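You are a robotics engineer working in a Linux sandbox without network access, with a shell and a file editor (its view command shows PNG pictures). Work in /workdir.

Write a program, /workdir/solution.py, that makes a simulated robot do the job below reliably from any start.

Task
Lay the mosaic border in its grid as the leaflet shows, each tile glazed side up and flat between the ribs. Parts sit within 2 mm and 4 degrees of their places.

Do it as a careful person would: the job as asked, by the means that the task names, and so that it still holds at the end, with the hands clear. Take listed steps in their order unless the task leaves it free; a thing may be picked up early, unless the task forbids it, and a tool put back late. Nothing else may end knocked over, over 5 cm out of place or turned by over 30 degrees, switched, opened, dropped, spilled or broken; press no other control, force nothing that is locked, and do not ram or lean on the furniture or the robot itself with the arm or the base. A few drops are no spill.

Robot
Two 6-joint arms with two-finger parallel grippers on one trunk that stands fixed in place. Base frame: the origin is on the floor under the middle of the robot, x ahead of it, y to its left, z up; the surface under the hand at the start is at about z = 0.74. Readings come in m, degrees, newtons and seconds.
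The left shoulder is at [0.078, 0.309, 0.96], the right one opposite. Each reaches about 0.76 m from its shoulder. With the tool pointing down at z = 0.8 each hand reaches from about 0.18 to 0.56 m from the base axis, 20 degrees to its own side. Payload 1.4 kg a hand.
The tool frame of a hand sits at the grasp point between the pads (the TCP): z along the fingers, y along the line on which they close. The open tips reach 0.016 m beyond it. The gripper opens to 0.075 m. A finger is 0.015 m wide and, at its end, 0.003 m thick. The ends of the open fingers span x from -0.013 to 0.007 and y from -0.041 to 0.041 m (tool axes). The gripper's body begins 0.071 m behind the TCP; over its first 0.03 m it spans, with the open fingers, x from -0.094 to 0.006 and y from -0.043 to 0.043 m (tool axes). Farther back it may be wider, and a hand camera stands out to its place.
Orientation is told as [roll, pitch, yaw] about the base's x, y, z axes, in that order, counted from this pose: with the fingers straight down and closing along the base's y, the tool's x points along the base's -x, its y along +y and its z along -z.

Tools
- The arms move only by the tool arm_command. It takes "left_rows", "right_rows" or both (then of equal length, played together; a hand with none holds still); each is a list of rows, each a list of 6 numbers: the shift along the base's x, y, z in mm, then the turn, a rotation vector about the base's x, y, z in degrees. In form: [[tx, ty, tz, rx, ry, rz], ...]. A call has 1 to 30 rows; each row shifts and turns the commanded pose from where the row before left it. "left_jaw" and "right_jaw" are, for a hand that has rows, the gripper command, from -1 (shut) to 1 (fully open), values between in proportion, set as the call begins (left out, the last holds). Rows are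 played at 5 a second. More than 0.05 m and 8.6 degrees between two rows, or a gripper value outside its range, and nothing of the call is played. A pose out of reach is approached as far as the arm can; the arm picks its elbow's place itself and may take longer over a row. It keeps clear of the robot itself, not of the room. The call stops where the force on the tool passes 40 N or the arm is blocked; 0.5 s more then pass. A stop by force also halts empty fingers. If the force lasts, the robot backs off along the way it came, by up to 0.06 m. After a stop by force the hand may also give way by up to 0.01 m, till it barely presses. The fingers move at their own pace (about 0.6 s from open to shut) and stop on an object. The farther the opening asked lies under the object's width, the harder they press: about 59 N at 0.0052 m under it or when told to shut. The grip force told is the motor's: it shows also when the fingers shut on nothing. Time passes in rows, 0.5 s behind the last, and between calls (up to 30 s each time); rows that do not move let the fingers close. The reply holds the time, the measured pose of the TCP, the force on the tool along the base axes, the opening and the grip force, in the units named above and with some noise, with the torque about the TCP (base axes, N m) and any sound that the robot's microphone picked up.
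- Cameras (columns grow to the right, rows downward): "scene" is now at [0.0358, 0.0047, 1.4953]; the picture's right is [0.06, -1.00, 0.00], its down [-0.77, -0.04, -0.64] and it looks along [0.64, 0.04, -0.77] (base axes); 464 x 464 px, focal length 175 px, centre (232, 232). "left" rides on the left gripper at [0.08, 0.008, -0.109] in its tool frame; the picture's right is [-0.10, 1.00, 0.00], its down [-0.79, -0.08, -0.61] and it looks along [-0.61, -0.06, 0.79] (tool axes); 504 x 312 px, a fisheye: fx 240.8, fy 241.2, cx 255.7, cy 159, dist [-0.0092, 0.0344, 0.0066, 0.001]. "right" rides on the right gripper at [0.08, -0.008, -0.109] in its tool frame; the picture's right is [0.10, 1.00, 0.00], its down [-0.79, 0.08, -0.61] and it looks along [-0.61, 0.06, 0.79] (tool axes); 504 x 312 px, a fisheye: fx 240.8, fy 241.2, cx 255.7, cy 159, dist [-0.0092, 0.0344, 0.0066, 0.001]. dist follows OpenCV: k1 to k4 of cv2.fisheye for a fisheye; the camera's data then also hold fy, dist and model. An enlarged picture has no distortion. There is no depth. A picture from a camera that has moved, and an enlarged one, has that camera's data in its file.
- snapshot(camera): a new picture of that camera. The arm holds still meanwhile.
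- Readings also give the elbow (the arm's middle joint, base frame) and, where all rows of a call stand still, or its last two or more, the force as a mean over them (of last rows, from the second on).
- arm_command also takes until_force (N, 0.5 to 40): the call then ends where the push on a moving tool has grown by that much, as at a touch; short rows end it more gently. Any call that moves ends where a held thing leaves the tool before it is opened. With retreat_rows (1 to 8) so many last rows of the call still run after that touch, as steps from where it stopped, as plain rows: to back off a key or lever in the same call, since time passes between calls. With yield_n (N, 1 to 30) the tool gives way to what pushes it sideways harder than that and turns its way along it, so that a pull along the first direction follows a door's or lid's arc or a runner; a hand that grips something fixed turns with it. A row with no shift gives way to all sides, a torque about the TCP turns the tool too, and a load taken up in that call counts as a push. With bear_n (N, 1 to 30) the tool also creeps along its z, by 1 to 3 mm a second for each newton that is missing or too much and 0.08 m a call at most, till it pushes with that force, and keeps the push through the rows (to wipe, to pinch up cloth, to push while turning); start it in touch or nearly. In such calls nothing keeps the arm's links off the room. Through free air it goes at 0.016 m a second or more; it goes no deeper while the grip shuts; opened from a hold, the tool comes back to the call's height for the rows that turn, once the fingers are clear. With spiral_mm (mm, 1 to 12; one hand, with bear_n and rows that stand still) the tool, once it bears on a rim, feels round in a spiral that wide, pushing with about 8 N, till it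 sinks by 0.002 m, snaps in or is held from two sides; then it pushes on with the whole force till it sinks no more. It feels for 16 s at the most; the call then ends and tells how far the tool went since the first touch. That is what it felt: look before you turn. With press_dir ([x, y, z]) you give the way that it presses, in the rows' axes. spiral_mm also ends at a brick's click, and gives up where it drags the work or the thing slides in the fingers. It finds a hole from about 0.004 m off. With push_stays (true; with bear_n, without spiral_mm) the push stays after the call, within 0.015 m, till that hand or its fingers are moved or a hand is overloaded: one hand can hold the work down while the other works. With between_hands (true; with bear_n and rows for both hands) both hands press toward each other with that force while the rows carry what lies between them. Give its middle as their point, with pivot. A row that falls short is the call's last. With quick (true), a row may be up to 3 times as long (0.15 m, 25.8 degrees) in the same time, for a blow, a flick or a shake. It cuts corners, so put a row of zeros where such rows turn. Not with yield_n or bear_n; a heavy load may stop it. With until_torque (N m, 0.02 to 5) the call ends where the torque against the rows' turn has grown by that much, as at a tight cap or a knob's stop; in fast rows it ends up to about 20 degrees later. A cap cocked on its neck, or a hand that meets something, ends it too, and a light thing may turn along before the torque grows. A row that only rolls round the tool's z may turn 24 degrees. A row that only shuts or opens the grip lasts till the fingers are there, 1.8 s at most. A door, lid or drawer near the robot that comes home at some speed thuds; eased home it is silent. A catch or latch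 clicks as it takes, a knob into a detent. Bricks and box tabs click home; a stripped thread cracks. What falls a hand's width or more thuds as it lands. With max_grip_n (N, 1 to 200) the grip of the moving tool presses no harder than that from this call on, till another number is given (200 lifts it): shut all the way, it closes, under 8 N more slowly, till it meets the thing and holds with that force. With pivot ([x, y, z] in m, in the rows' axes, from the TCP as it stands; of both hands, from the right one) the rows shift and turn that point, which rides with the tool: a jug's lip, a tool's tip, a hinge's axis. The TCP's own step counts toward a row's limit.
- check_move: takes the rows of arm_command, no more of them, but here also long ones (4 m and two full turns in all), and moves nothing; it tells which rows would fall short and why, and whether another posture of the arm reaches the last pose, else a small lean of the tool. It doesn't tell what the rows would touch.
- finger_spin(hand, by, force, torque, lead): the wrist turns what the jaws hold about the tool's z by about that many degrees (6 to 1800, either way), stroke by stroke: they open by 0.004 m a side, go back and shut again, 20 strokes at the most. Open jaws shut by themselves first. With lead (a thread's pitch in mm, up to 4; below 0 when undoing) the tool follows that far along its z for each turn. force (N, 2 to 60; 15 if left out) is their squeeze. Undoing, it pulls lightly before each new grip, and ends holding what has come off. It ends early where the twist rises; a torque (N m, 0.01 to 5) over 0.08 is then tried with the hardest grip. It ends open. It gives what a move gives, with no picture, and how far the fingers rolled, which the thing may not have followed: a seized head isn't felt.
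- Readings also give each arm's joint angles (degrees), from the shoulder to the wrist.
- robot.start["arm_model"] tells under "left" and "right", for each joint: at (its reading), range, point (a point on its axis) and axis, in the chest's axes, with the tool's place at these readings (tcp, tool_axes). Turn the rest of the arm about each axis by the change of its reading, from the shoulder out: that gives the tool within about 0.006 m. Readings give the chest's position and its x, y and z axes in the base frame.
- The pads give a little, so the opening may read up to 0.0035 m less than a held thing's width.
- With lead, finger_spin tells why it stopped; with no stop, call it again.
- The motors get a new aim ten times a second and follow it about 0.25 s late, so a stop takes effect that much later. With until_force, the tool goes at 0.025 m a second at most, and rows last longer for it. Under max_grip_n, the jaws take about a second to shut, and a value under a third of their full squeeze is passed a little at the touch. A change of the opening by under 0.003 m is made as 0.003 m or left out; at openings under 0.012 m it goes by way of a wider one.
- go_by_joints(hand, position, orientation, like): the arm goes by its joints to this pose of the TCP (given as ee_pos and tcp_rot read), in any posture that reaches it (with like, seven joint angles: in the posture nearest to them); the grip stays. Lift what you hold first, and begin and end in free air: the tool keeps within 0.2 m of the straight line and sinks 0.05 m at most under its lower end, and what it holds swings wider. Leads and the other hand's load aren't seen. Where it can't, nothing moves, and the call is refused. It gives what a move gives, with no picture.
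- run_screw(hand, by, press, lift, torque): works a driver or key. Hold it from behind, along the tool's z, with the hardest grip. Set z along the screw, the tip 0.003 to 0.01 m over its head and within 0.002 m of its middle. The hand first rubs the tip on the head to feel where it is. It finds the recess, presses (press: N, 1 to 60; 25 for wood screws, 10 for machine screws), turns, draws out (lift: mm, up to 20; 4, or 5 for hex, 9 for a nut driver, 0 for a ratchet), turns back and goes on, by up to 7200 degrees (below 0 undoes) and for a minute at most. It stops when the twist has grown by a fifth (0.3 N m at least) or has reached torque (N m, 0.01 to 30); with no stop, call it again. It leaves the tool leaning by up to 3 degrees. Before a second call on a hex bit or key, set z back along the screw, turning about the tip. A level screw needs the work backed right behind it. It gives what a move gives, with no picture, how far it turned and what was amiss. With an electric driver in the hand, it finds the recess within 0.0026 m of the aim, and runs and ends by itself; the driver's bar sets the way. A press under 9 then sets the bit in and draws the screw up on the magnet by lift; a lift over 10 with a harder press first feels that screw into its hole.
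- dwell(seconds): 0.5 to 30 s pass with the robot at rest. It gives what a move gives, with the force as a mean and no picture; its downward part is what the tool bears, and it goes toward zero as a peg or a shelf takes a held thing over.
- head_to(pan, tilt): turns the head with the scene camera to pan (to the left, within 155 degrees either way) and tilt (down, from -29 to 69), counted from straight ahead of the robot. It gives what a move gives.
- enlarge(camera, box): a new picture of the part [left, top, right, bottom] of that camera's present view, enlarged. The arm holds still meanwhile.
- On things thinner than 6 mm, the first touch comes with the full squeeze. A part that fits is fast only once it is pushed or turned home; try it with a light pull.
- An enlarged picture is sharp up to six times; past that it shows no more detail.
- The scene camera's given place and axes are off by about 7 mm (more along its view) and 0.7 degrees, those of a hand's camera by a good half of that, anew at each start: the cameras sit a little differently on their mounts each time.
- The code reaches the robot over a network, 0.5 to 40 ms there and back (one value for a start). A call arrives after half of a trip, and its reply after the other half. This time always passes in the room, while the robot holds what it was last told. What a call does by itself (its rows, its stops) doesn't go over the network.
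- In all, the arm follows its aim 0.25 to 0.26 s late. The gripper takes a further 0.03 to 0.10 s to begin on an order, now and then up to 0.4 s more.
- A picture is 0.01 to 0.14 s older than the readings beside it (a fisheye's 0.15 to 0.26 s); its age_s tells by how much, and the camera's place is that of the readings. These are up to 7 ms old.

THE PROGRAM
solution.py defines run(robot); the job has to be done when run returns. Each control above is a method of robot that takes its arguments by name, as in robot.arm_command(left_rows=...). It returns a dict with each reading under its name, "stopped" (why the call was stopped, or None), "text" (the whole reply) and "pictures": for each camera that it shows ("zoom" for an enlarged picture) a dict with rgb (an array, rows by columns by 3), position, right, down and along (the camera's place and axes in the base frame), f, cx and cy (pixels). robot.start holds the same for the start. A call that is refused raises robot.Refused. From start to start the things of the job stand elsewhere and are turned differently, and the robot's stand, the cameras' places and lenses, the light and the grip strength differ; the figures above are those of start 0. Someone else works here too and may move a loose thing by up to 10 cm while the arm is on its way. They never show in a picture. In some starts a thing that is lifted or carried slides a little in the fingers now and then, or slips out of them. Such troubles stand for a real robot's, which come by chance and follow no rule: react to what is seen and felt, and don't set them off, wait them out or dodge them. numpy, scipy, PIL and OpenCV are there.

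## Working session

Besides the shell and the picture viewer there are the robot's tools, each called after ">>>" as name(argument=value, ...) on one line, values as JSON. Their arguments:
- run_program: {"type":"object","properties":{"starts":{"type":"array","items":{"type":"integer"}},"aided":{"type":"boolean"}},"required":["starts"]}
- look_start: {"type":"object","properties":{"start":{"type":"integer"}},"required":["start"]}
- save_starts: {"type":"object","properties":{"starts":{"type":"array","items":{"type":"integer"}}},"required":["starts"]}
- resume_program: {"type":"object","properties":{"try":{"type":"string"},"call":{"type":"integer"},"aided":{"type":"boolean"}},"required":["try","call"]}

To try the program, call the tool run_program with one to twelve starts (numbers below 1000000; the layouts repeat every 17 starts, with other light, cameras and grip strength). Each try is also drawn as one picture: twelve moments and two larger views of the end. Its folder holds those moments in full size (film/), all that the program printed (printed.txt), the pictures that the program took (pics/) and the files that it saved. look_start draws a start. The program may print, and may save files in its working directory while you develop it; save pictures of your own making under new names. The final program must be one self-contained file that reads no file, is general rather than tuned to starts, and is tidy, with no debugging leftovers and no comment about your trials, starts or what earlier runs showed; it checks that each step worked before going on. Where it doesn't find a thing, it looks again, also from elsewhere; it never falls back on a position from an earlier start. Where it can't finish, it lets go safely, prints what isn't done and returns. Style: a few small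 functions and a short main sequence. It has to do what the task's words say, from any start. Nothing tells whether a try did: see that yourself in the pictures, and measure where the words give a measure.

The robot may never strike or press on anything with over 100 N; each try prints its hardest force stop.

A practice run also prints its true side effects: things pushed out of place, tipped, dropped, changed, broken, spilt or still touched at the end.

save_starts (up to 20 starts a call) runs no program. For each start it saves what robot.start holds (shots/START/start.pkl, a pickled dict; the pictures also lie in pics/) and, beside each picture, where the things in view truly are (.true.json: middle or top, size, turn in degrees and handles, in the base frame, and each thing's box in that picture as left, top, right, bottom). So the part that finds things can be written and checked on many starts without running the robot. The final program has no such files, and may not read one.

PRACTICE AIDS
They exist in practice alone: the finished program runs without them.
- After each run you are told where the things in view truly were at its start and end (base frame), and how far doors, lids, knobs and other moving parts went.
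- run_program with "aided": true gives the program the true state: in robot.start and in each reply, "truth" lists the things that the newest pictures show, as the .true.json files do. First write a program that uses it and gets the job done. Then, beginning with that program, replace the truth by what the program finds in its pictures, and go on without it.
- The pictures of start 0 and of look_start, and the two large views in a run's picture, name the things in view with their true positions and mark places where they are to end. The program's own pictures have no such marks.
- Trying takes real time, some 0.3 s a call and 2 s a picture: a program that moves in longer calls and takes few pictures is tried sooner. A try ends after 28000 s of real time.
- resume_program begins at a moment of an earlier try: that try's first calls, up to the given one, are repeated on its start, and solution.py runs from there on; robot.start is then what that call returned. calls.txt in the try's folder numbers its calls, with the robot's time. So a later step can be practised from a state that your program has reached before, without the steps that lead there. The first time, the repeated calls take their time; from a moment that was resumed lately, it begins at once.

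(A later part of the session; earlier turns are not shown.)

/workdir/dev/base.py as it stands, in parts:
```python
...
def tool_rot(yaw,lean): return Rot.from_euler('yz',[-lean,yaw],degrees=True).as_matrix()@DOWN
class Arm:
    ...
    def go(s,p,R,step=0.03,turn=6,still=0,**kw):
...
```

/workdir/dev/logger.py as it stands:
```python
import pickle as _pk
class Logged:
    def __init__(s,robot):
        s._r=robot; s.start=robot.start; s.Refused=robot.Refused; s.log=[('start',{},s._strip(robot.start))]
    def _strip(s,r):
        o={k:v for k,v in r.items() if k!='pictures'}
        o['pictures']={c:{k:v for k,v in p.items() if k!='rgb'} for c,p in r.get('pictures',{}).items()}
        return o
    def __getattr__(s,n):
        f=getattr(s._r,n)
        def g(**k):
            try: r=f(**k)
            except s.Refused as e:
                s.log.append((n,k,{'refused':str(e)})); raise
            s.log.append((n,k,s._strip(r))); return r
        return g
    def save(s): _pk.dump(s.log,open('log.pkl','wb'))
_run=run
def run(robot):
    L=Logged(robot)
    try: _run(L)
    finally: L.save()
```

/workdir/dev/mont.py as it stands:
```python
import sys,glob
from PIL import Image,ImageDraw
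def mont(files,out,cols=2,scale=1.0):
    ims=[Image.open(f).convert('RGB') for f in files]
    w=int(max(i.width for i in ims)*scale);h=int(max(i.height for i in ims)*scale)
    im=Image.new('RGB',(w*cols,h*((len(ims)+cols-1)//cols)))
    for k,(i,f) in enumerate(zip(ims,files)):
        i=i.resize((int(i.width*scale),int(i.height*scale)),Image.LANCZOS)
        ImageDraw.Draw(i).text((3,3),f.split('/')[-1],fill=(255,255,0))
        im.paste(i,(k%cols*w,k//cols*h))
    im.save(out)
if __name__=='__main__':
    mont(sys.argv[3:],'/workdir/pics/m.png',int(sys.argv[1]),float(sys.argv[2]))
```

View /workdir/pics/m.png

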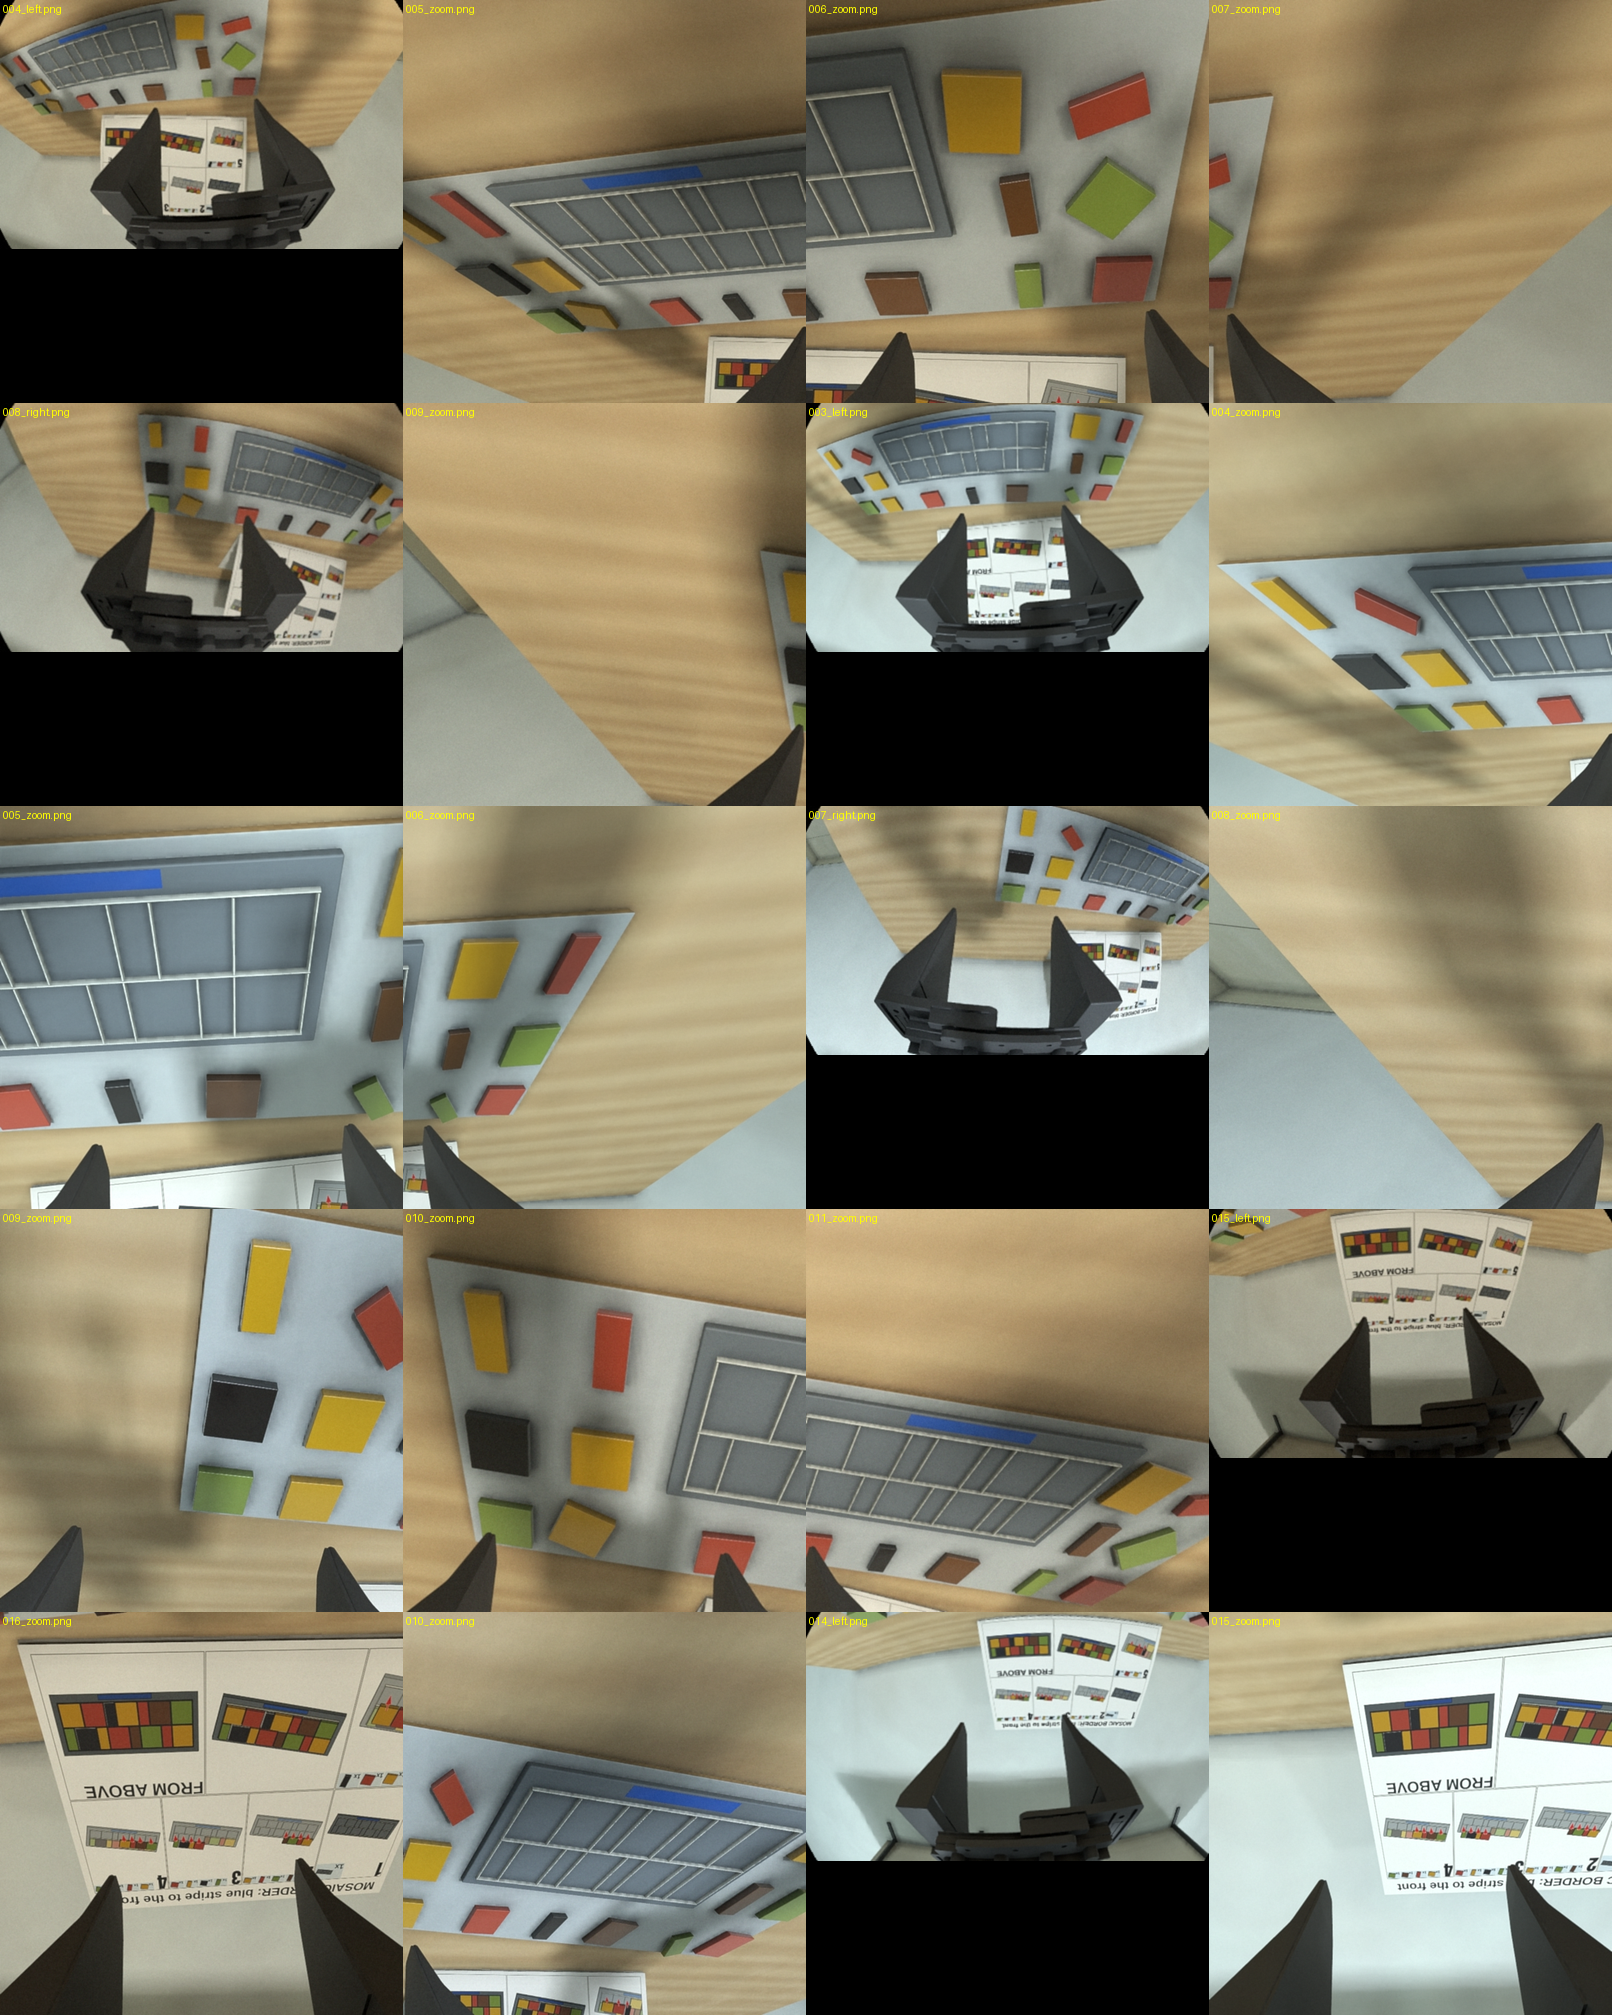

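```bash
cd /workdir; cat > dev/e3.py <<'E'
def zoom(robot,side,u,v,half):
    return robot.enlarge(camera=side,box=[u-half,v-half,u+half,v+half])
def run(robot):
    np.set_printoptions(precision=1,suppress=True,linewidth=200)
    A={s:Arm(robot,s) for s in('left','right')}
    gy=[t for t in robot.start['truth'] if 'grid' in t['name']][0]['centre'][1] if isinstance(robot.start['truth'],list) else 0
    rng=np.random.default_rng(1)
    for s,g,o in(('left',1,'right'),('right',-1,'left')):
        A[o].go([0.28,-0.42*g,0.98],tool_rot(0,0))
        A[s].go([0.40,gy+0.1*g,0.98],tool_rot(0,12),still=3)
        zoom(robot,s,255-50*g,110,110)
        for k in range(22):
            y=gy+g*rng.uniform(-0.06,0.16); x=rng.uniform(0.43,0.52); z=rng.choice([0.81,0.82,0.85])
            yaw=rng.choice([0,0,0,-25,25,-45*g,-80*g]); lean=rng.uniform(5,30)
            if y*g<0.08: lean=rng.uniform(25,35)
            if y*g<-0.05: y=-0.05*g; lean=35
            A[s].go([x,y,z],tool_rot(yaw,lean),still=3)
            zoom(robot,s,255,110,110)
            if k==21:
                for d in([2,0,0],[0,2,0],[0,0,2],[-2,0,0],[0,-2,0],[0,0,-2],[0,-4,0],[0,4,0]):
                    A[s].go(A[s].cp+np.array(d)/1000,A[s].cR,still=1)
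                    zoom(robot,s,255,110,110)
        A[s].go([0.35,0.3*g,0.95],tool_rot(0,0))
    A['left'].go([0.36,0.07,0.88],tool_rot(0,0),left_jaw=0.3)
    A['right'].go([0.36,-0.06,0.98],tool_rot(90,40),still=3)
    robot.snapshot(camera='right')
    zoom(robot,'right',255,80,80)
    A['left'].go([0.36,0.07,0.88],tool_rot(0,0),left_jaw=-1,still=5)
    zoom(robot,'right',255,80,45)
E
cat dev/base.py dev/e3.py dev/logger.py > solution.py
```

```text
(no output)
```

>>> run_program(starts=[0,6], aided=true)

```text
start 0: the program ran to its end; ended at 157 s after 134 calls; force stops 0; side effects: none; picture: runs/006_start0/film.png
truly, at the start (base frame, m): mosaic grid middle [0.46, -0.02, 0.756], turned -90.0 degrees; square mosaic tile middle [0.505, -0.242, 0.754], turned -89.0 degrees; narrow mosaic tile middle [0.421, 0.284, 0.754], turned -92.0 degrees; square mosaic tile middle [0.598, -0.317, 0.754], turned -50.0 degrees; narrow mosaic tile middle [0.505, 0.202, 0.754], turned -86.0 degrees; square mosaic tile middle [0.587, -0.12, 0.754], turned -87.0 degrees; narrow mosaic tile middle [0.421, -0.324, 0.754], turned -87.0 degrees; square mosaic tile middle [0.505, -0.324, 0.754], turned -91.0 degrees; narrow mosaic tile middle [0.589, 0.202, 0.754], turned -90.0 degrees; square mosaic tile middle [0.505, 0.284, 0.754], turned -89.0 degrees; square mosaic tile middle [0.569, 0.089, 0.754], turned 17.0 degrees; narrow mosaic tile middle [0.437, -0.24, 0.754], turned -75.0 degrees; square mosaic tile middle [0.421, 0.202, 0.754], turned -92.0 degrees; narrow mosaic tile middle [0.587, -0.02, 0.754], turned -87.0 degrees; square mosaic tile middle [0.589, 0.284, 0.754], turned -93.0 degrees; square mosaic tile middle [0.589, -0.242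, 0.754], turned -89.0 degrees
truly, at the end (base frame, m): mosaic grid middle [0.46, -0.02, 0.756], turned -90.0 degrees; square mosaic tile middle [0.505, -0.242, 0.754], turned -89.0 degrees; narrow mosaic tile middle [0.421, 0.284, 0.754], turned -92.0 degrees; square mosaic tile middle [0.598, -0.317, 0.754], turned -50.0 degrees; narrow mosaic tile middle [0.505, 0.202, 0.754], turned -86.0 degrees; square mosaic tile middle [0.587, -0.12, 0.754], turned -87.0 degrees; narrow mosaic tile middle [0.421, -0.324, 0.754], turned -87.0 degrees; square mosaic tile middle [0.505, -0.324, 0.754], turned -91.0 degrees; narrow mosaic tile middle [0.589, 0.202, 0.754], turned -90.0 degrees; square mosaic tile middle [0.505, 0.284, 0.754], turned -89.0 degrees; square mosaic tile middle [0.569, 0.089, 0.754], turned 17.0 degrees; narrow mosaic tile middle [0.437, -0.24, 0.754], turned -75.0 degrees; square mosaic tile middle [0.421, 0.202, 0.754], turned -92.0 degrees; narrow mosaic tile middle [0.587, -0.02, 0.754], turned -87.0 degrees; square mosaic tile middle [0.589, 0.284, 0.754], turned -93.0 degrees; square mosaic tile middle [0.589, -0.242, 0.754], turned -89.0 degrees
.7   0.   78.4  29.2  67.9 -38.4] F [ 0.5  0.7 -0.7] None [] 1.82
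right t 126.9 cmd [502.5 -93.3 850. ] err [ 1.  -0.6  0.3] [ 0.  -0.3  0.1] q [25.  50.1  0.  61.8 53.8 90.1 -0.2] F [-1.1 -0.2  0.6] None [] 1.58
right t 129.9 cmd [ 432.4 -127.4  810. ] err [-1.3 -0.3 -1.6] [-0.2  0.4  0.1] q [ 24.8  36.6   0.   95.1  39.4 100.9  48.8] F [1.2 1.3 0. ] None [] 1.26
right t 132.1 cmd [441.5 -65.  820. ] err [-2.4 -1.1 -2.1] [-0.1  0.8 -0.3] q [ 34.6  33.4   0.  100.6  22.4 105.8  31.6] F [-0.5  0.5 -0.2] None [] 0.94
right t 136.1 cmd [ 484.5 -134.2  810. ] err [ 0.  -0.6  0.1] [-0.1 -0.2 -0.5] q [ 18.6  42.    0.   85.9  40.2  70.  -58.9] F [0.6 0.5 0.2] None [] 1.65
right t 137.0 cmd [ 486.5 -134.2  810. ] err [ 0.  -0.5  1. ] [-0.2 -0.3 -0.5] q [ 18.5  42.3   0.   85.2  40.4  70.  -59. ] F [-1.4 -1.1  0.2] None [] 0.41
right t 138.0 cmd [ 486.5 -132.2  810. ] err [ 0.5 -0.7  1. ] [-0.1 -0.4 -0.3] q [ 18.7  42.5   0.   85.   40.4  70.  -59. ] F [-1.7 -1.1  0.7] None [] 0.42
right t 139.0 cmd [ 486.5 -132.2  812. ] err [1.6 0.2 0.5] [-0.1 -0.5 -0.2] q [ 18.7  42.5   0.   84.5  40.8  70.  -59. ] F [-2.3  0.2  0.6] None [] 0.4
right t 140.0 cmd [ 484.5 -132.2  812. ] err [ 0.5 -0.9 -1.4] [-0.2 -0.1 -0.2] q [ 18.7  42.4   0.   85.1  40.7  70.  -59. ] F [1.8 0.9 0.2] None [] 0.41
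right t 140.9 cmd [ 484.5 -134.2  812. ] err [-0.4 -0.2 -2. ] [-0.3  0.1 -0.4] q [ 18.6  42.3   0.   85.4  40.7  70.  -59. ] F [ 2.5  0.9 -1. ] None [] 0.43
right t 141.9 cmd [ 484.5 -134.2  810. ] err [-0.4 -0.5 -1.1] [-0.3  0.1 -0.4] q [ 18.6  42.4   0.   85.6  40.5  70.  -59. ] F [0.7 0.6 0.1] None [] 0.41
right t 142.9 cmd [ 484.5 -138.2  810. ] err [-1.  -0.2 -2.2] [-0.4  0.3 -0.4] q [ 18.2  42.3   0.   86.   40.4  70.  -59.3] F [ 1.8  0.1 -0.1] None [] 0.39
right t 143.8 cmd [ 484.5 -134.2  810. ] err [-0.4 -1.1 -1.3] [-0.3 -0.  -0.1] q [ 18.5  42.3   0.   85.7  40.4  70.  -59.3] F [ 0.2  0.  -0.5] None [] 0.4
right t 147.2 cmd [ 350. -300.  950.] err [ 0.4  0.3 -1.9] [0.  0.  0.2] q [ 0.1 14.   0.  96.1 69.9 90.  -0.2] F [ 0.6  0.7 -1.2] None [] 1.4
left t 150.4 cmd [360.  70. 880.] err [ 0.8 -2.3  3.4] [-0.4 -0.2 -0.4] q [33.9 34.1  0.  82.2 63.3 89.8 33.5] F [-1.5  0.2 -0.4] None [] 1.31
right t 154.9 cmd [360. -60. 980.] err [ 0.4 -1.2 -0.4] [-0.5  0.  -0.6] q [ 29.1   9.4   0.   98.   50.3  56.5 -53.5] F [ 1.8  0.3 -0.1] None [] 1.81
left t 156.9 cmd [360.  70. 880.] err [ 0.8 -2.9  2.6] [-0.4 -0.2 -0.4] q [34.  34.3  0.  82.1 63.3 89.8 33.6] F [-1.1  0.6  1.3] None [] 0.86

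start 6: the program ran to its end; ended at 150 s after 134 calls; force stops 0; side effects: none; picture: runs/006_start6/film.png
truly, at the start (base frame, m): mosaic grid middle [0.46, 0.03, 0.756], turned -90.0 degrees; square mosaic tile middle [0.505, -0.192, 0.754], turned -89.0 degrees; narrow mosaic tile middle [0.421, 0.334, 0.754], turned -92.0 degrees; square mosaic tile middle [0.589, -0.274, 0.754], turned -91.0 degrees; narrow mosaic tile middle [0.496, 0.235, 0.754], turned -169.0 degrees; square mosaic tile middle [0.587, -0.07, 0.754], turned -87.0 degrees; narrow mosaic tile middle [0.421, -0.274, 0.754], turned -87.0 degrees; square mosaic tile middle [0.505, -0.274, 0.754], turned -91.0 degrees; narrow mosaic tile middle [0.589, 0.252, 0.754], turned -90.0 degrees; square mosaic tile middle [0.493, 0.351, 0.754], turned 109.0 degrees; square mosaic tile middle [0.574, 0.131, 0.754], turned 0.0 degrees; narrow mosaic tile middle [0.41, -0.202, 0.754], turned 6.0 degrees; square mosaic tile middle [0.421, 0.252, 0.754], turned -92.0 degrees; narrow mosaic tile middle [0.587, 0.03, 0.754], turned -87.0 degrees; square mosaic tile middle [0.589, 0.334, 0.754], turned -93.0 degrees; square mosaic tile middle [0.589, -0.192, 0.754], turned -89.0 degrees
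truly, at the end (base frame, m): mosaic grid middle [0.46, 0.03, 0.756], turned -90.0 degrees; square mosaic tile middle [0.505, -0.192, 0.754], turned -89.0 degrees; narrow mosaic tile middle [0.421, 0.334, 0.754], turned -92.0 degrees; square mosaic tile middle [0.589, -0.274, 0.754], turned -91.0 degrees; narrow mosaic tile middle [0.496, 0.235, 0.754], turned -169.0 degrees; square mosaic tile middle [0.587, -0.07, 0.754], turned -87.0 degrees; narrow mosaic tile middle [0.421, -0.274, 0.754], turned -87.0 degrees; square mosaic tile middle [0.505, -0.274, 0.754], turned -91.0 degrees; narrow mosaic tile middle [0.589, 0.252, 0.754], turned -90.0 degrees; square mosaic tile middle [0.493, 0.351, 0.754], turned 109.0 degrees; square mosaic tile middle [0.574, 0.131, 0.754], turned 0.0 degrees; narrow mosaic tile middle [0.41, -0.202, 0.754], turned 6.0 degrees; square mosaic tile middle [0.421, 0.252, 0.754], turned -92.0 degrees; narrow mosaic tile middle [0.587, 0.03, 0.754], turned -87.0 degrees; square mosaic tile middle [0.589, 0.334, 0.754], turned -93.0 degrees; square mosaic tile middle [0.589, -0.192, 0.754], turned -89.0 degrees
 30.8  35.4   0.   88.4  34.1 102.8  28.2] F [-0.8  0.  -1.1] None [] 0.87
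right t 122.9 cmd [519.9  23.2 820. ] err [-2.3 -1.2  0.5] [ 0.2 -0.1  0.3] q [ 38.1  56.9   0.   58.7  38.7 108.4  33.7] F [-1.5 -1.8  0.4] None [] 0.84
right t 124.9 cmd [486.7 -87.3 820. ] err [-4.7 -2.4 -2.3] [-0.2  0.3  0. ] q [ 28.1  40.6   0.   87.4  30.9 101.1  26. ] F [ 0.2 -0.1  0. ] None [] 0.84
right t 127.1 cmd [470.2  50.  820. ] err [-0.8  0.7  1. ] [ 0.2 -0.1  0.4] q [ 45.   50.    0.   72.6  30.6 113.7  39. ] F [0.  0.4 1. ] None [] 0.89
right t 128.5 cmd [480.6  41.  810. ] err [ 0.  -0.8  1.6] [ 0.3 -0.2  0. ] q [ 42.4  53.3   0.   67.5  34.9 110.3  38.1] F [-0.9 -1.8 -0.8] None [] 0.59
right t 129.5 cmd [482.6  41.  810. ] err [-0.7 -0.3  1.6] [ 0.3 -0.2 -0. ] q [ 42.3  53.7   0.   66.7  35.2 110.3  38. ] F [-1.4 -1.5  0.5] None [] 0.43
right t 130.5 cmd [482.6  43.  810. ] err [-0.7 -0.7  2.4] [ 0.3 -0.2  0.1] q [ 42.5  53.9   0.   66.1  35.7 110.3  38. ] F [-1.2 -2.1  0.2] None [] 0.47
right t 131.4 cmd [482.6  43.  812. ] err [ 0.3 -0.7  1.8] [ 0.3 -0.2  0.1] q [ 42.4  54.    0.   65.7  36.  110.3  38. ] F [-1.9 -1.5  0.5] None [] 0.4
right t 132.4 cmd [480.6  43.  812. ] err [-0.8 -1.7 -0.7] [-0.1  0.2  0.1] q [ 42.6  53.9   0.   66.3  36.  110.3  38. ] F [ 0.8  0.9 -0.5] None [] 0.72
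right t 133.4 cmd [480.6  41.  812. ] err [-1.8 -2.6 -1.1] [-0.3  0.4  0. ] q [ 42.4  53.5   0.   67.1  35.9 110.3  38. ] F [ 2.4  1.1 -0.1] None [] 0.49
right t 134.4 cmd [480.6  41.  810. ] err [-2.1 -1.9 -0.1] [-0.3  0.4  0. ] q [ 42.4  53.6   0.   67.1  35.7 110.3  38. ] F [-0.6  0.  -0.4] None [] 0.47
right t 135.4 cmd [480.6  37.  810. ] err [-2.9 -1.7 -1.1] [-0.3  0.4 -0. ] q [ 42.2  53.    0.   68.5  35.  110.3  37.9] F [ 1.4  2.4 -0.2] None [] 0.43
right t 136.4 cmd [480.6  41.  810. ] err [-0.4 -1.2  3.1] [ 0.2 -0.1  0.1] q [ 42.4  53.1   0.   67.4  35.2 110.3  37.9] F [-0.1 -2.2  0.3] None [] 0.45
right t 139.8 cmd [ 350. -300.  950.] err [-0.7 -2.8  0.5] [-0.1  0.1  0. ] q [-0.4 13.8  0.  95.8 70.5 90.1 -0.4] F [-1.4 -0.5 -0.4] None [] 1.39
left t 142.9 cmd [360.  70. 880.] err [2.9 1.3 0.7] [-0.4 -0.1 -0.1] q [33.3 34.2  0.  82.7 62.7 89.7 33.3] F [-2.1  1.6 -0.6] None [] 1.33
right t 147.5 cmd [360. -60. 980.] err [-1.1 -4.   0.4] [-0.2  0.2 -0.3] q [ 28.7   9.    0.   98.4  50.8  55.9 -54.2] F [-0.6 -0.4 -0.2] None [] 1.85
left t 149.7 cmd [360.  70. 880.] err [ 2.3  2.2 -0.1] [-0.1 -0.1 -0. ] q [33.3 34.2  0.  82.9 62.8 90.  33.3] F [ 0.2  0.  -0.9] None [] 0.92
```

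```bash
cd /workdir; ls runs/006_start0/pics/*.png | wc -l; python3 dev/mont.py 3 1.1 $(ls runs/006_start0/pics/*.png | tail -3) $(ls runs/006_start6/pics/*.png | tail -3)
```

```text
68
```

View /workdir/pics/m.png

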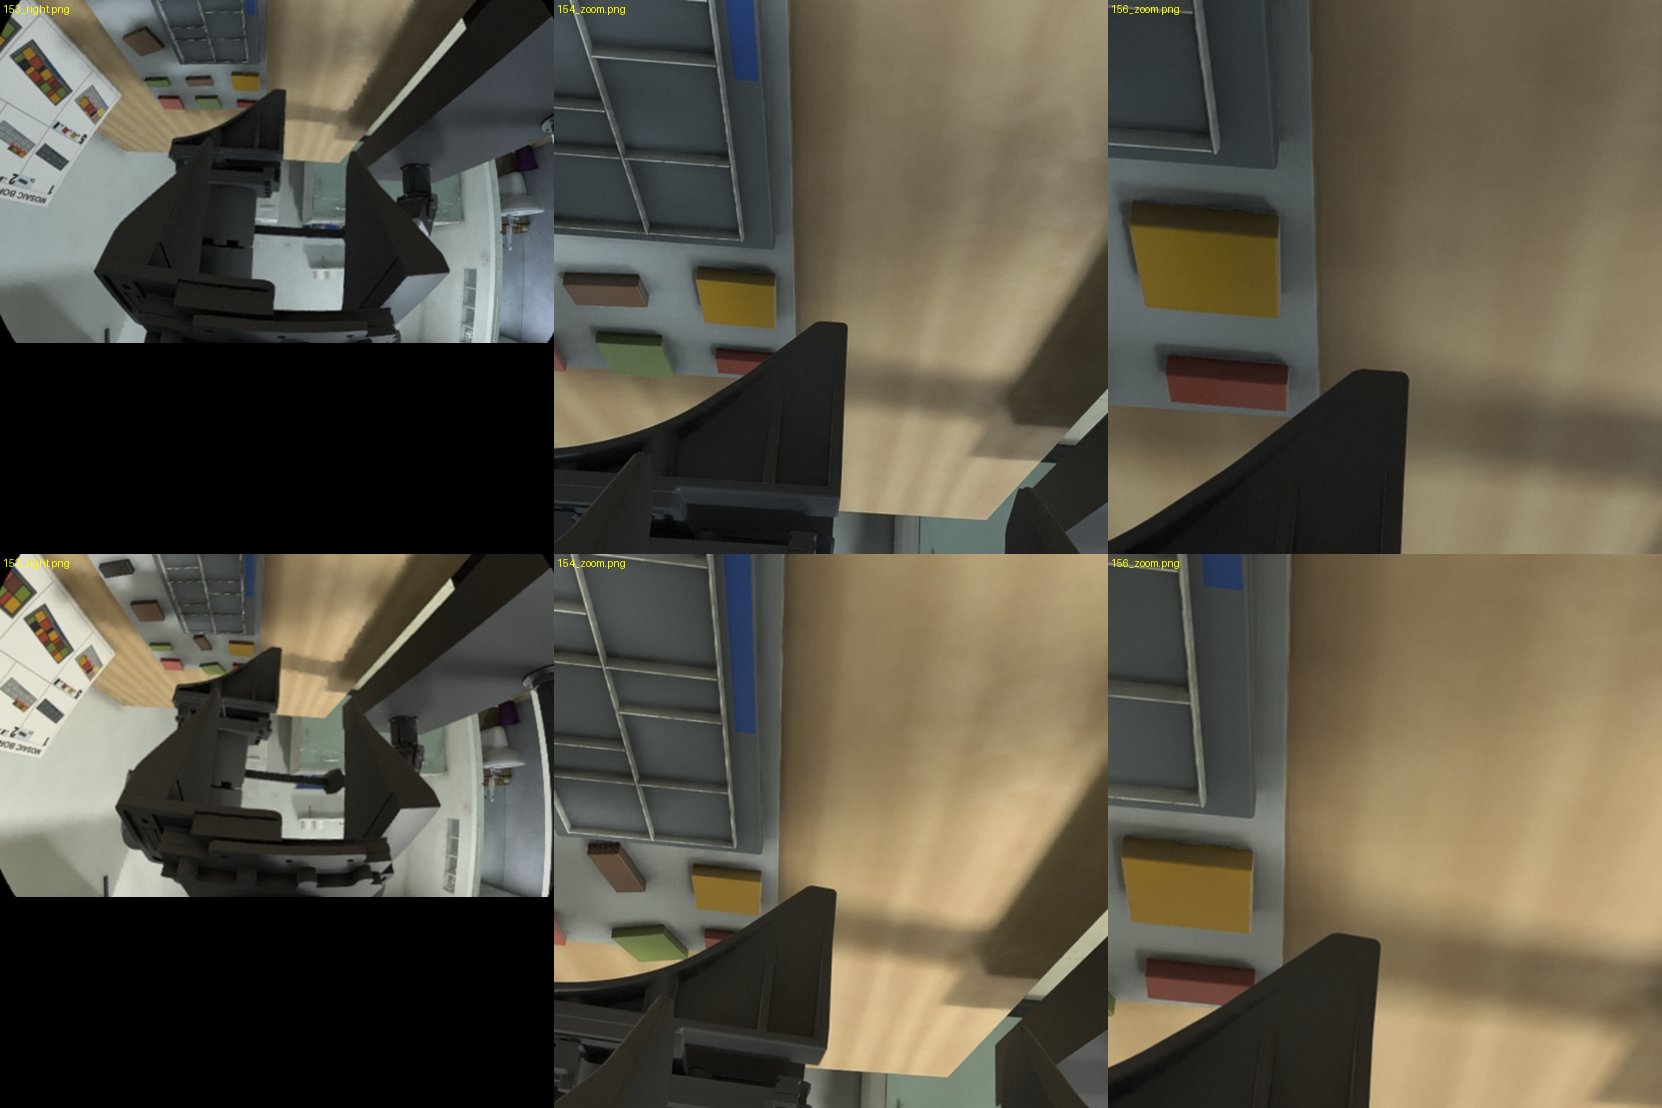

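```bash
cd /workdir; cat > dev/data.py <<'E'
import pickle,glob,json,numpy as np,cv2
from PIL import Image
def load(run):
    log=pickle.load(open(f'/workdir/runs/{run}/log.pkl','rb'))
    zf=sorted(glob.glob(f'/workdir/runs/{run}/pics/*_zoom.png'),key=lambda f:int(f.split('/')[-1].split('_')[0]))
    out=[];last=log[0][2];k=0
    for i,(n,kw,r) in enumerate(log):
        if 'left_ee_pos' in r: last=r
        if n=='enlarge' and 'pictures' in r:
            p=dict(r['pictures']['zoom']); p['file']=zf[k]; k+=1
            out.append(dict(pic=p,side=kw['camera'],read=last,call=i,reply=r))
    return log,out
def rgb(p): return np.asarray(Image.open(p['file']).convert('RGB'))
E
cat > dev/gfit.py <<'E'
import numpy as np,cv2
from scipy.spatial.transform import Rotation as Rot
from scipy.ndimage import map_coordinates
def pose(R=np.eye(3),t=(0,0,0)):
    T=np.eye(4);T[:3,:3]=R;T[:3,3]=t;return T
def twist(x): return pose(Rot.from_rotvec(x[3:],degrees=True).as_matrix(),x[:3])
def untwist(T): return np.r_[T[:3,3],Rot.from_matrix(T[:3,:3]).as_rotvec(degrees=True)]
def ap(T,P): return P@T[:3,:3].T+T[:3,3]
inv=np.linalg.inv
def camT(p): return pose(np.c_[p['right'],p['down'],p['along']],np.array(p['position'])*1000)
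def orth(T):
    T=T.copy();T[:3,:3]=Rot.from_matrix(T[:3,:3]).as_matrix();return T
def proj(p,C): return C[...,:2]/np.maximum(C[...,2:],1)*p['f']+[p['cx']-.5,p['cy']-.5]
BACK=[156,104,78,26,0,-52,-78,-130,-156];FRONT=[156,104,52,26,-26,-52,-104,-156]
def ribs(step=4):
    P=[];D=[]
    for x,cut in((52,BACK),(0,BACK+FRONT),(-52,FRONT)):
        for y in np.arange(-154,155,step):
            if min(abs(y-c) for c in cut)>5: P.append((x,y,0));D.append((0,1,0))
    for x0,ys in((0,BACK),(-52,FRONT)):
        for y in ys:
            for x in np.arange(12,47,step): P.append((x0+x,y,0));D.append((1,0,0))
    return np.array(P,float),np.array(D,float)
RP,RD=ribs()
def rib_edges(T,g,RP=RP,RD=RD):
    wb,wt,h,s=g[:4]
    prof=np.array([[-wb,0],[-wt,h],[wt,h],[wb,0]])
    S=np.cross(RD,[0,0,1]);eye=inv(T)[:3,3]
    V=(RP*s)[:,None]+S[:,None]*prof[None,:,:1]+np.array([0,0,1])*prof[None,:,1:]
    d=V-eye;ang=np.arctan2((d*S[:,None]).sum(2),-d[...,2])
    i=np.arange(len(RP))
    return np.r_[V[i,ang.argmin(1)],V[i,ang.argmax(1)]],np.r_[RD,RD],np.r_[S,-S]
def normals(p,T,P,D,N):
    u=proj(p,ap(T,P));t=proj(p,ap(T,P+D*.1))-u;t/=np.linalg.norm(t,axis=1)[:,None]+1e-9
    n=np.c_[-t[:,1],t[:,0]];s=((proj(p,ap(T,P+N*.1))-u)*n).sum(1)
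    return u,n*np.sign(s)[:,None],t
def search(gray,u,n,t,R):
    s=np.arange(-R-1,R+1.01,.5)
    pts=u[:,None,None]+n[:,None,None]*s[None,:,None,None]+t[:,None,None]*np.array([-1.5,0,1.5])[None,None,:,None]
    v=map_coordinates(gray,[pts[...,1],pts[...,0]],order=1,cval=np.nan).mean(2)
    g=np.nan_to_num(v[:,4:]-v[:,:-4]);s=s[2:-2]
    k=np.clip((g*np.exp(-.5*(s/R)**2)).argmax(1),1,len(s)-2);i=np.arange(len(u))
    a,b,c=g[i,k-1],g[i,k],g[i,k+1]
    off=s[k]+.5*np.clip(.5*(a-c)/np.minimum(a-2*b+c,-1e-6),-1,1)
    return off,b,np.nan_to_num(v[i,np.minimum(k+6,v.shape[1]-1)])
def fit(p,gray,T,g,radii=(6,5,4,3,2,1.5,1,1)):
    for r in radii:
        P,D,N=rib_edges(T,g);u,n,t=normals(p,T,P,D,N);z=ap(T,P)[:,2]
        ok=(z>30)&(u>3).all(1)&(u<500).all(1)
        if ok.sum()<30: return T,0,None
        P,u,n,t=P[ok],u[ok],n[ok],t[ok]
        R=max(2,int(r*p['f']/np.median(z[ok])))
        off,st,ins=search(gray,u,n,t,R)
        q=u+n*off[:,None];w0=(st>4)*(ins>np.percentile(ins,75)*.7)
        for it in range(4):
            res=((proj(p,ap(T,P))-q)*n).sum(1)
            J=np.stack([((proj(p,ap(T@twist(np.eye(6)[k]*.01),P))-q)*n).sum(1)-res for k in range(6)],1)*100
            w=w0/(1+(res/(R/(3+it)))**2)**2
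            T=T@twist(-np.linalg.solve(J.T@(J*w[:,None])+np.eye(6)*.3,J.T@(w*res)))
    good=(w0>0)&(abs(res)<1)
    idx=np.nonzero(ok)[0][good]
    return T,good.sum(),(idx,q[good],n[good],res[good])
def draw(p,im,T,g,sc=2):
    im=cv2.resize(im,None,fx=sc,fy=sc,interpolation=cv2.INTER_CUBIC)
    P,D,N=rib_edges(T,g)
    for u in proj(p,ap(T,P)):
        if (abs(u)<2000).all(): cv2.circle(im,tuple(int(x) for x in((u+.5)*sc-.5)*8),8,(255,0,0),-1,cv2.LINE_AA,3)
    return im
E
cat > dev/t1.py <<'E'
import sys;sys.path.insert(0,'/workdir/dev')
from gfit import *;from data import *
np.set_printoptions(precision=2,suppress=True,linewidth=200)
g=[1.3,.5,6,1]
res={}
rng=np.random.default_rng(0)
for run,gy in(('006_start0',-20),('006_start6',30)):
    log,Z=load(run);G=pose(t=(463,gy,757));out=[];E={}
    for z in Z[:-2]:
        p=z['pic'];im=rgb(p);gray=cv2.GaussianBlur(im.astype(np.float32).min(2),(0,0),.7)
        C=orth(camT(p));best=(None,0)
        for k in range(40):
            x=E.get(z['side'],np.zeros(6))+(rng.normal(size=6)*[3,3,3,2,2,2] if k else 0)
            r=fit(p,gray,inv(C@twist(x))@G,g)
            if r[1]>best[1]: best=r
            P=rib_edges(best[0],g)[0] if best[1] else None
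            if best[1]:
                u=proj(p,ap(best[0],P));vis=((u>3)&(u<500)).all(1).sum()
                if best[1]>.6*vis and best[1]>100: break
        E[z['side']]=untwist(inv(C)@G@inv(best[0]))
        print(z['side'],k,best[1],vis,E[z['side']],best[2][3].std().round(2))
        z['T']=best[0];z['m']=best[2];z['q']=best[1]/vis;out.append(z)
    res[run]=out
pickle.dump(res,open('dev/gridfits.pkl','wb'))
E
time python3 dev/t1.py
```

```text
left 6 405 648 [ 1.37  0.73 -3.7   1.05  0.89  0.21] 0.4
left 39 104 207 [ 2.11 -0.8   0.19  1.34  0.87  0.45] 0.24
left 39 135 355 [ -9.89 102.15  18.13  30.61  -1.54  -1.08] 0.39
left 39 102 392 [-11.76  84.26  19.23  34.11  -1.43  -0.93] 0.36
left 39 125 516 [-4.65 84.88  8.72 31.51 -1.58 -1.14] 0.41
left 39 115 342 [-16.79  61.87 -16.29  16.19  -0.32  -0.19] 0.46
left 39 89 284 [-0.96 32.32  0.53  8.9  -2.2  -3.44] 0.42
left 39 110 268 [ 33.4   70.46  21.63  25.74  -5.45 -11.84] 0.34
left 39 142 484 [10.52 36.18  0.97 11.28 -1.98 -4.86] 0.42
left 39 153 326 [ 3.07 -2.07 -0.16  1.16  0.74  0.54] 0.29
left 39 237 576 [ 0.15 -2.55 -4.1   1.64  0.46 -0.14] 0.18
left 39 225 625 [ 0.63 -1.74 -4.89  1.55  0.47 -0.35] 0.13
left 39 234 542 [ 1.64 -1.59 -4.95  1.5   0.69 -0.49] 0.36
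left 39 183 334 [ -0.19 -10.98  -4.54   0.86   0.52  -1.03] 0.38
left 39 224 460 [ 1.1  -2.07  1.97  0.44  1.07  0.87] 0.27
left 39 199 432 [ 0.68 -1.68  1.02  0.56  0.86  0.9 ] 0.17
left 39 188 406 [-1.64 -1.94 -3.89  1.86  0.33 -0.76] 0.31
left 39 180 383 [-1.18 -2.24 -4.58  1.83  0.36 -0.91] 0.25
left 39 272 603 [ 0.08 -1.36 -4.68  1.71  0.34 -0.29] 0.15
left 39 104 214 [ 1.64 -2.69  0.93  1.23  0.73  0.8 ] 0.12
left 39 168 342 [ 2.52 -1.31 -0.81  1.22  0.92  0.47] 0.32
left 39 189 383 [ 1.31 -9.23  2.38 -0.1   0.91  0.78] 0.35
left 39 341 596 [ -3.47  -2.22 -10.26   1.66   0.57  -0.3 ] 0.44
left 39 333 596 [-2.46 -1.52 -9.62  1.79  0.37 -0.61] 0.44
left 39 327 596 [ -1.8   -1.68 -10.12   1.83   0.27  -0.77] 0.4
left 39 346 597 [-1.67 -1.66 -9.39  1.87  0.21 -0.91] 0.41
left 39 338 602 [ -1.5   -2.3  -10.08   1.8    0.38  -0.79] 0.41
left 39 345 602 [ -1.99  -2.88 -11.74   1.82   0.6   -0.65] 0.44
left 39 353 602 [ -1.03  -2.17 -11.07   1.92   0.46  -0.89] 0.47
left 39 343 596 [ -1.24  -1.98 -11.44   1.9    0.54  -0.81] 0.42
left 39 340 596 [ -3.73  -2.38 -10.02   1.68   0.52  -0.23] 0.43
right 39 370 648 [-2.44  1.82  1.6   0.54 -0.67  0.98] 0.36
right 39 146 337 [-18.    35.91  -3.18   8.75  -0.59   1.08] 0.34
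right 39 186 483 [-8.8  37.62 -1.81  9.68 -0.06  1.05] 0.39
right 39 144 386 [-16.71  41.3    0.15  13.97  -0.05   1.09] 0.36
right 39 150 400 [ 1.75 -0.8   0.39  1.4  -1.82  0.04] 0.46
right 39 114 360 [ 5.7   2.22 -0.23  1.17 -1.01  0.67] 0.26
right 39 198 401 [ 0.81 -0.9   1.74  0.65 -1.41  0.61] 0.19
right 39 121 260 [-3.43 28.09  5.56  7.13  0.55  4.01] 0.39
right 39 148 327 [-0.26 -0.52  2.72  0.33 -1.14  0.69] 0.19
right 39 198 456 [ 1.62 -1.54  2.96  0.01 -1.07  0.58] 0.25
right 39 110 225 [-0.51  1.15 -0.11  1.61 -1.23  0.68] 0.38
right 39 221 487 [ 2.02 -0.78  0.71  0.69 -1.32  0.61] 0.12
right 39 161 341 [ 0.71 -0.69  3.41  0.31 -1.22  0.58] 0.16
right 39 121 243 [-0.64 -0.96  0.7   0.55 -1.35  0.79] 0.05
right 39 209 442 [ 4.    0.55  0.21  1.06 -1.29  0.82] 0.28
right 39 212 477 [-7.35 28.23 -5.45  6.41  1.24  3.38] 0.35
right 39 108 288 [ 0.66 -0.81  2.64  0.37 -1.    0.55] 0.2
right 39 95 240 [ 1.25 29.19  6.56  7.46 -1.76 -2.15] 0.29
right 39 98 337 [ 0.98 21.5   6.97  7.2   0.13 -1.18] 0.5
right 39 143 335 [12.05 27.84 13.27  6.13  0.52  2.71] 0.38
right 39 89 271 [-0.51 -1.26  3.98  0.03 -1.28  0.72] 0.21
right 39 157 390 [-0.15 -1.83  2.38  0.27 -1.15  0.63] 0.26
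right 39 243 646 [ 3.67 -0.81 -0.81  0.92 -1.15  0.84] 0.29
right 39 236 643 [ 3.63 -0.23 -0.36  0.94 -1.1   0.79] 0.27
right 39 236 642 [ 3.37 -1.11 -1.59  0.92 -1.23  0.92] 0.28
right 39 254 640 [ 3.35 -1.03 -1.6   0.93 -1.25  0.94] 0.28
right 39 241 645 [ 3.27 -1.86 -1.66  0.95 -1.27  0.98] 0.27
right 39 215 647 [ 3.78 -1.26 -0.68  0.95 -1.16  0.91] 0.28
right 39 233 646 [ 3.74 -1.25 -0.97  0.95 -1.17  0.89] 0.3
right 39 248 648 [ 4.05 -1.02  0.22  0.92 -1.06  0.86] 0.3
right 39 225 646 [ 3.27 -1.89 -1.9   0.97 -1.29  0.96] 0.31
left 39 222 648 [-13.91   3.04   1.3    3.12  -1.85   4.18] 0.34
left 39 97 276 [-8.85 90.43 35.31 34.06 -4.12  2.73] 0.4
left 39 59 484 [ 8.43 98.82 36.89 36.16 -4.42  0.42] 0.47
left 39 79 426 [ 14.67 113.51  53.01  45.56  -6.4   -1.19] 0.38
left 39 232 559 [ 43.18 147.41  91.24  58.57  -9.69  -0.83] 0.35
left 39 161 423 [ 36.22 128.58  20.16  38.13  -7.14   1.83] 0.36
left 39 71 222 [26.2  27.83 -1.21 11.24 -4.12  0.83] 0.4
left 39 108 238 [ 60.37  52.87  35.52  28.13 -11.16 -10.03] 0.31
left 39 71 341 [12.33 37.81  8.56 21.31 -2.5   0.78] 0.47
left 39 117 363 [23.61 18.09  9.76 11.16 -3.64  3.43] 0.31
left 39 100 249 [17.62 43.42  1.92 13.42 -4.45  2.98] 0.37
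left 39 235 577 [22.82 -1.8  -0.54  2.84 -3.96  1.89] 0.19
left 39 175 527 [21.83 -2.03  0.49  2.46 -4.48  1.58] 0.08
left 39 143 283 [22.46 -0.27  3.6   3.72 -3.16  3.83] 0.24
left 39 91 205 [21.53 -5.49  3.41  2.54 -3.87  2.38] 0.09
left 39 129 298 [23.23 -5.41  1.17  3.56 -3.93  2.56] 0.15
left 39 171 361 [21.58 -4.5   1.55  3.39 -4.07  2.38] 0.11
left 39 105 212 [20.64  0.78  4.71  3.82 -3.24  4.31] 0.22
left 39 163 359 [18.47  1.15  1.92  4.01 -3.89  1.99] 0.49
left 39 283 648 [20.62 -1.39 -0.64  2.66 -4.1   1.86] 0.32
left 39 222 583 [19.55 -1.42 -0.38  2.55 -4.32  1.83] 0.23
left 39 131 403 [ 11.68  18.07 -10.13   7.4   -1.92   7.2 ] 0.36
left 39 166 361 [24.   -2.73  7.24  3.67 -2.57  5.43] 0.22
left 39 161 357 [23.28 -2.71  6.61  3.64 -2.75  5.47] 0.21
left 39 156 359 [22.54 -3.48  6.3   3.69 -2.84  5.54] 0.22
left 39 167 359 [22.66 -3.63  6.57  3.67 -2.8   5.53] 0.22
left 39 168 362 [23.76 -3.4   7.3   3.75 -2.61  5.49] 0.25
left 39 166 363 [24.23 -3.1   7.56  3.73 -2.58  5.48] 0.23
left 39 165 362 [24.24 -2.71  7.51  3.7  -2.6   5.46] 0.23
left 39 159 362 [24.07 -2.44  7.75  3.67 -2.61  5.44] 0.16
left 39 164 362 [22.59 -3.72  6.2   3.71 -2.82  5.57] 0.23
right 39 355 648 [-11.84   6.64  -8.05   1.87   1.05  -1.  ] 0.37
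right 39 142 357 [-24.93  36.92 -13.35  10.65   3.37   3.39] 0.36
right 39 111 233 [-11.6    5.44  -5.66   2.32   1.28  -1.43] 0.16
right 39 93 226 [-14.01  29.78  -5.5    8.73   2.92   0.31] 0.43
right 39 147 342 [-20.42  33.   -11.55  10.22   3.66   3.03] 0.44
right 39 135 296 [-10.74   4.91  -1.07   1.92   0.58  -2.26] 0.24
right 39 101 263 [-11.29   5.94  -2.84   1.95   0.52  -1.96] 0.22
right 39 171 385 [-11.82   3.66  -4.74   2.21   0.92  -2.01] 0.23
right 39 104 373 [-12.11   2.47 -10.74   1.58   1.64   0.06] 0.13
right 39 137 269 [-27.56  24.58  -5.41   8.03   3.36   2.32] 0.38
right 39 164 377 [-13.95   4.05  -5.28   2.32   1.03  -1.77] 0.25
right 39 109 264 [-13.59   2.69  -6.57   1.27   1.11  -1.83] 0.28
right 39 230 543 [-10.69   1.89  -9.71   2.16   1.68  -0.61] 0.12
right 39 178 373 [-11.92   5.    -3.72   2.22   0.81  -1.86] 0.25
right 39 130 268 [-12.61   4.76  -8.72   1.98   1.42  -0.36] 0.06
right 39 231 460 [ -8.8    1.67 -12.42   1.51   1.45   0.38] 0.33
right 39 213 437 [-11.71   3.83  -8.84   2.14   1.68  -0.77] 0.1
right 39 158 359 [-11.37   5.24  -2.36   1.68   0.39  -2.12] 0.22
right 39 145 298 [-12.21  -1.67  -6.08   1.52   1.02  -1.41] 0.26
right 39 95 197 [-12.09   4.66  -3.52   2.39   1.13  -1.72] 0.09
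right 39 113 231 [-13.23   5.6   -5.65   2.34   1.04  -1.16] 0.11
right 39 149 363 [-11.99   3.    -4.69   2.21   1.34  -2.25] 0.19
right 39 139 327 [-12.06   4.21  -3.73   2.31   0.93  -1.9 ] 0.21
right 39 135 320 [-11.79   3.85  -4.06   2.31   1.    -1.9 ] 0.2
right 39 129 316 [-12.52   4.42  -3.59   2.32   0.89  -1.87] 0.15
right 39 132 315 [-12.1    4.11  -3.78   2.33   0.95  -1.88] 0.19
right 39 139 328 [-13.     3.66  -3.09   2.4    0.85  -1.9 ] 0.22
right 39 140 332 [-12.04   3.38  -3.95   2.42   0.96  -1.96] 0.2
right 39 140 331 [-12.1    3.51  -3.87   2.4    0.93  -1.93] 0.19
right 39 138 337 [-11.22   3.03  -4.9    2.41   1.12  -2.  ] 0.21
right 39 136 326 [-12.08   4.05  -3.81   2.31   0.95  -1.89] 0.19
real	1m57.230s
user	1m57.145s
sys	0m0.140s
```

```bash
cd /workdir; cat > dev/t2.py <<'E'
import sys;sys.path.insert(0,'/workdir/dev')
from gfit import *;from data import *
res=pickle.load(open('dev/gridfits.pkl','rb'));g=[1.3,.5,6,1]
o=[draw(z['pic'],rgb(z['pic']),z['T'],g) for z in [res['006_start0'][i] for i in(11,44)]]
Image.fromarray(np.hstack(o)).save('pics/m.png')
E
python3 dev/t2.py
```

```text
(no output)
```

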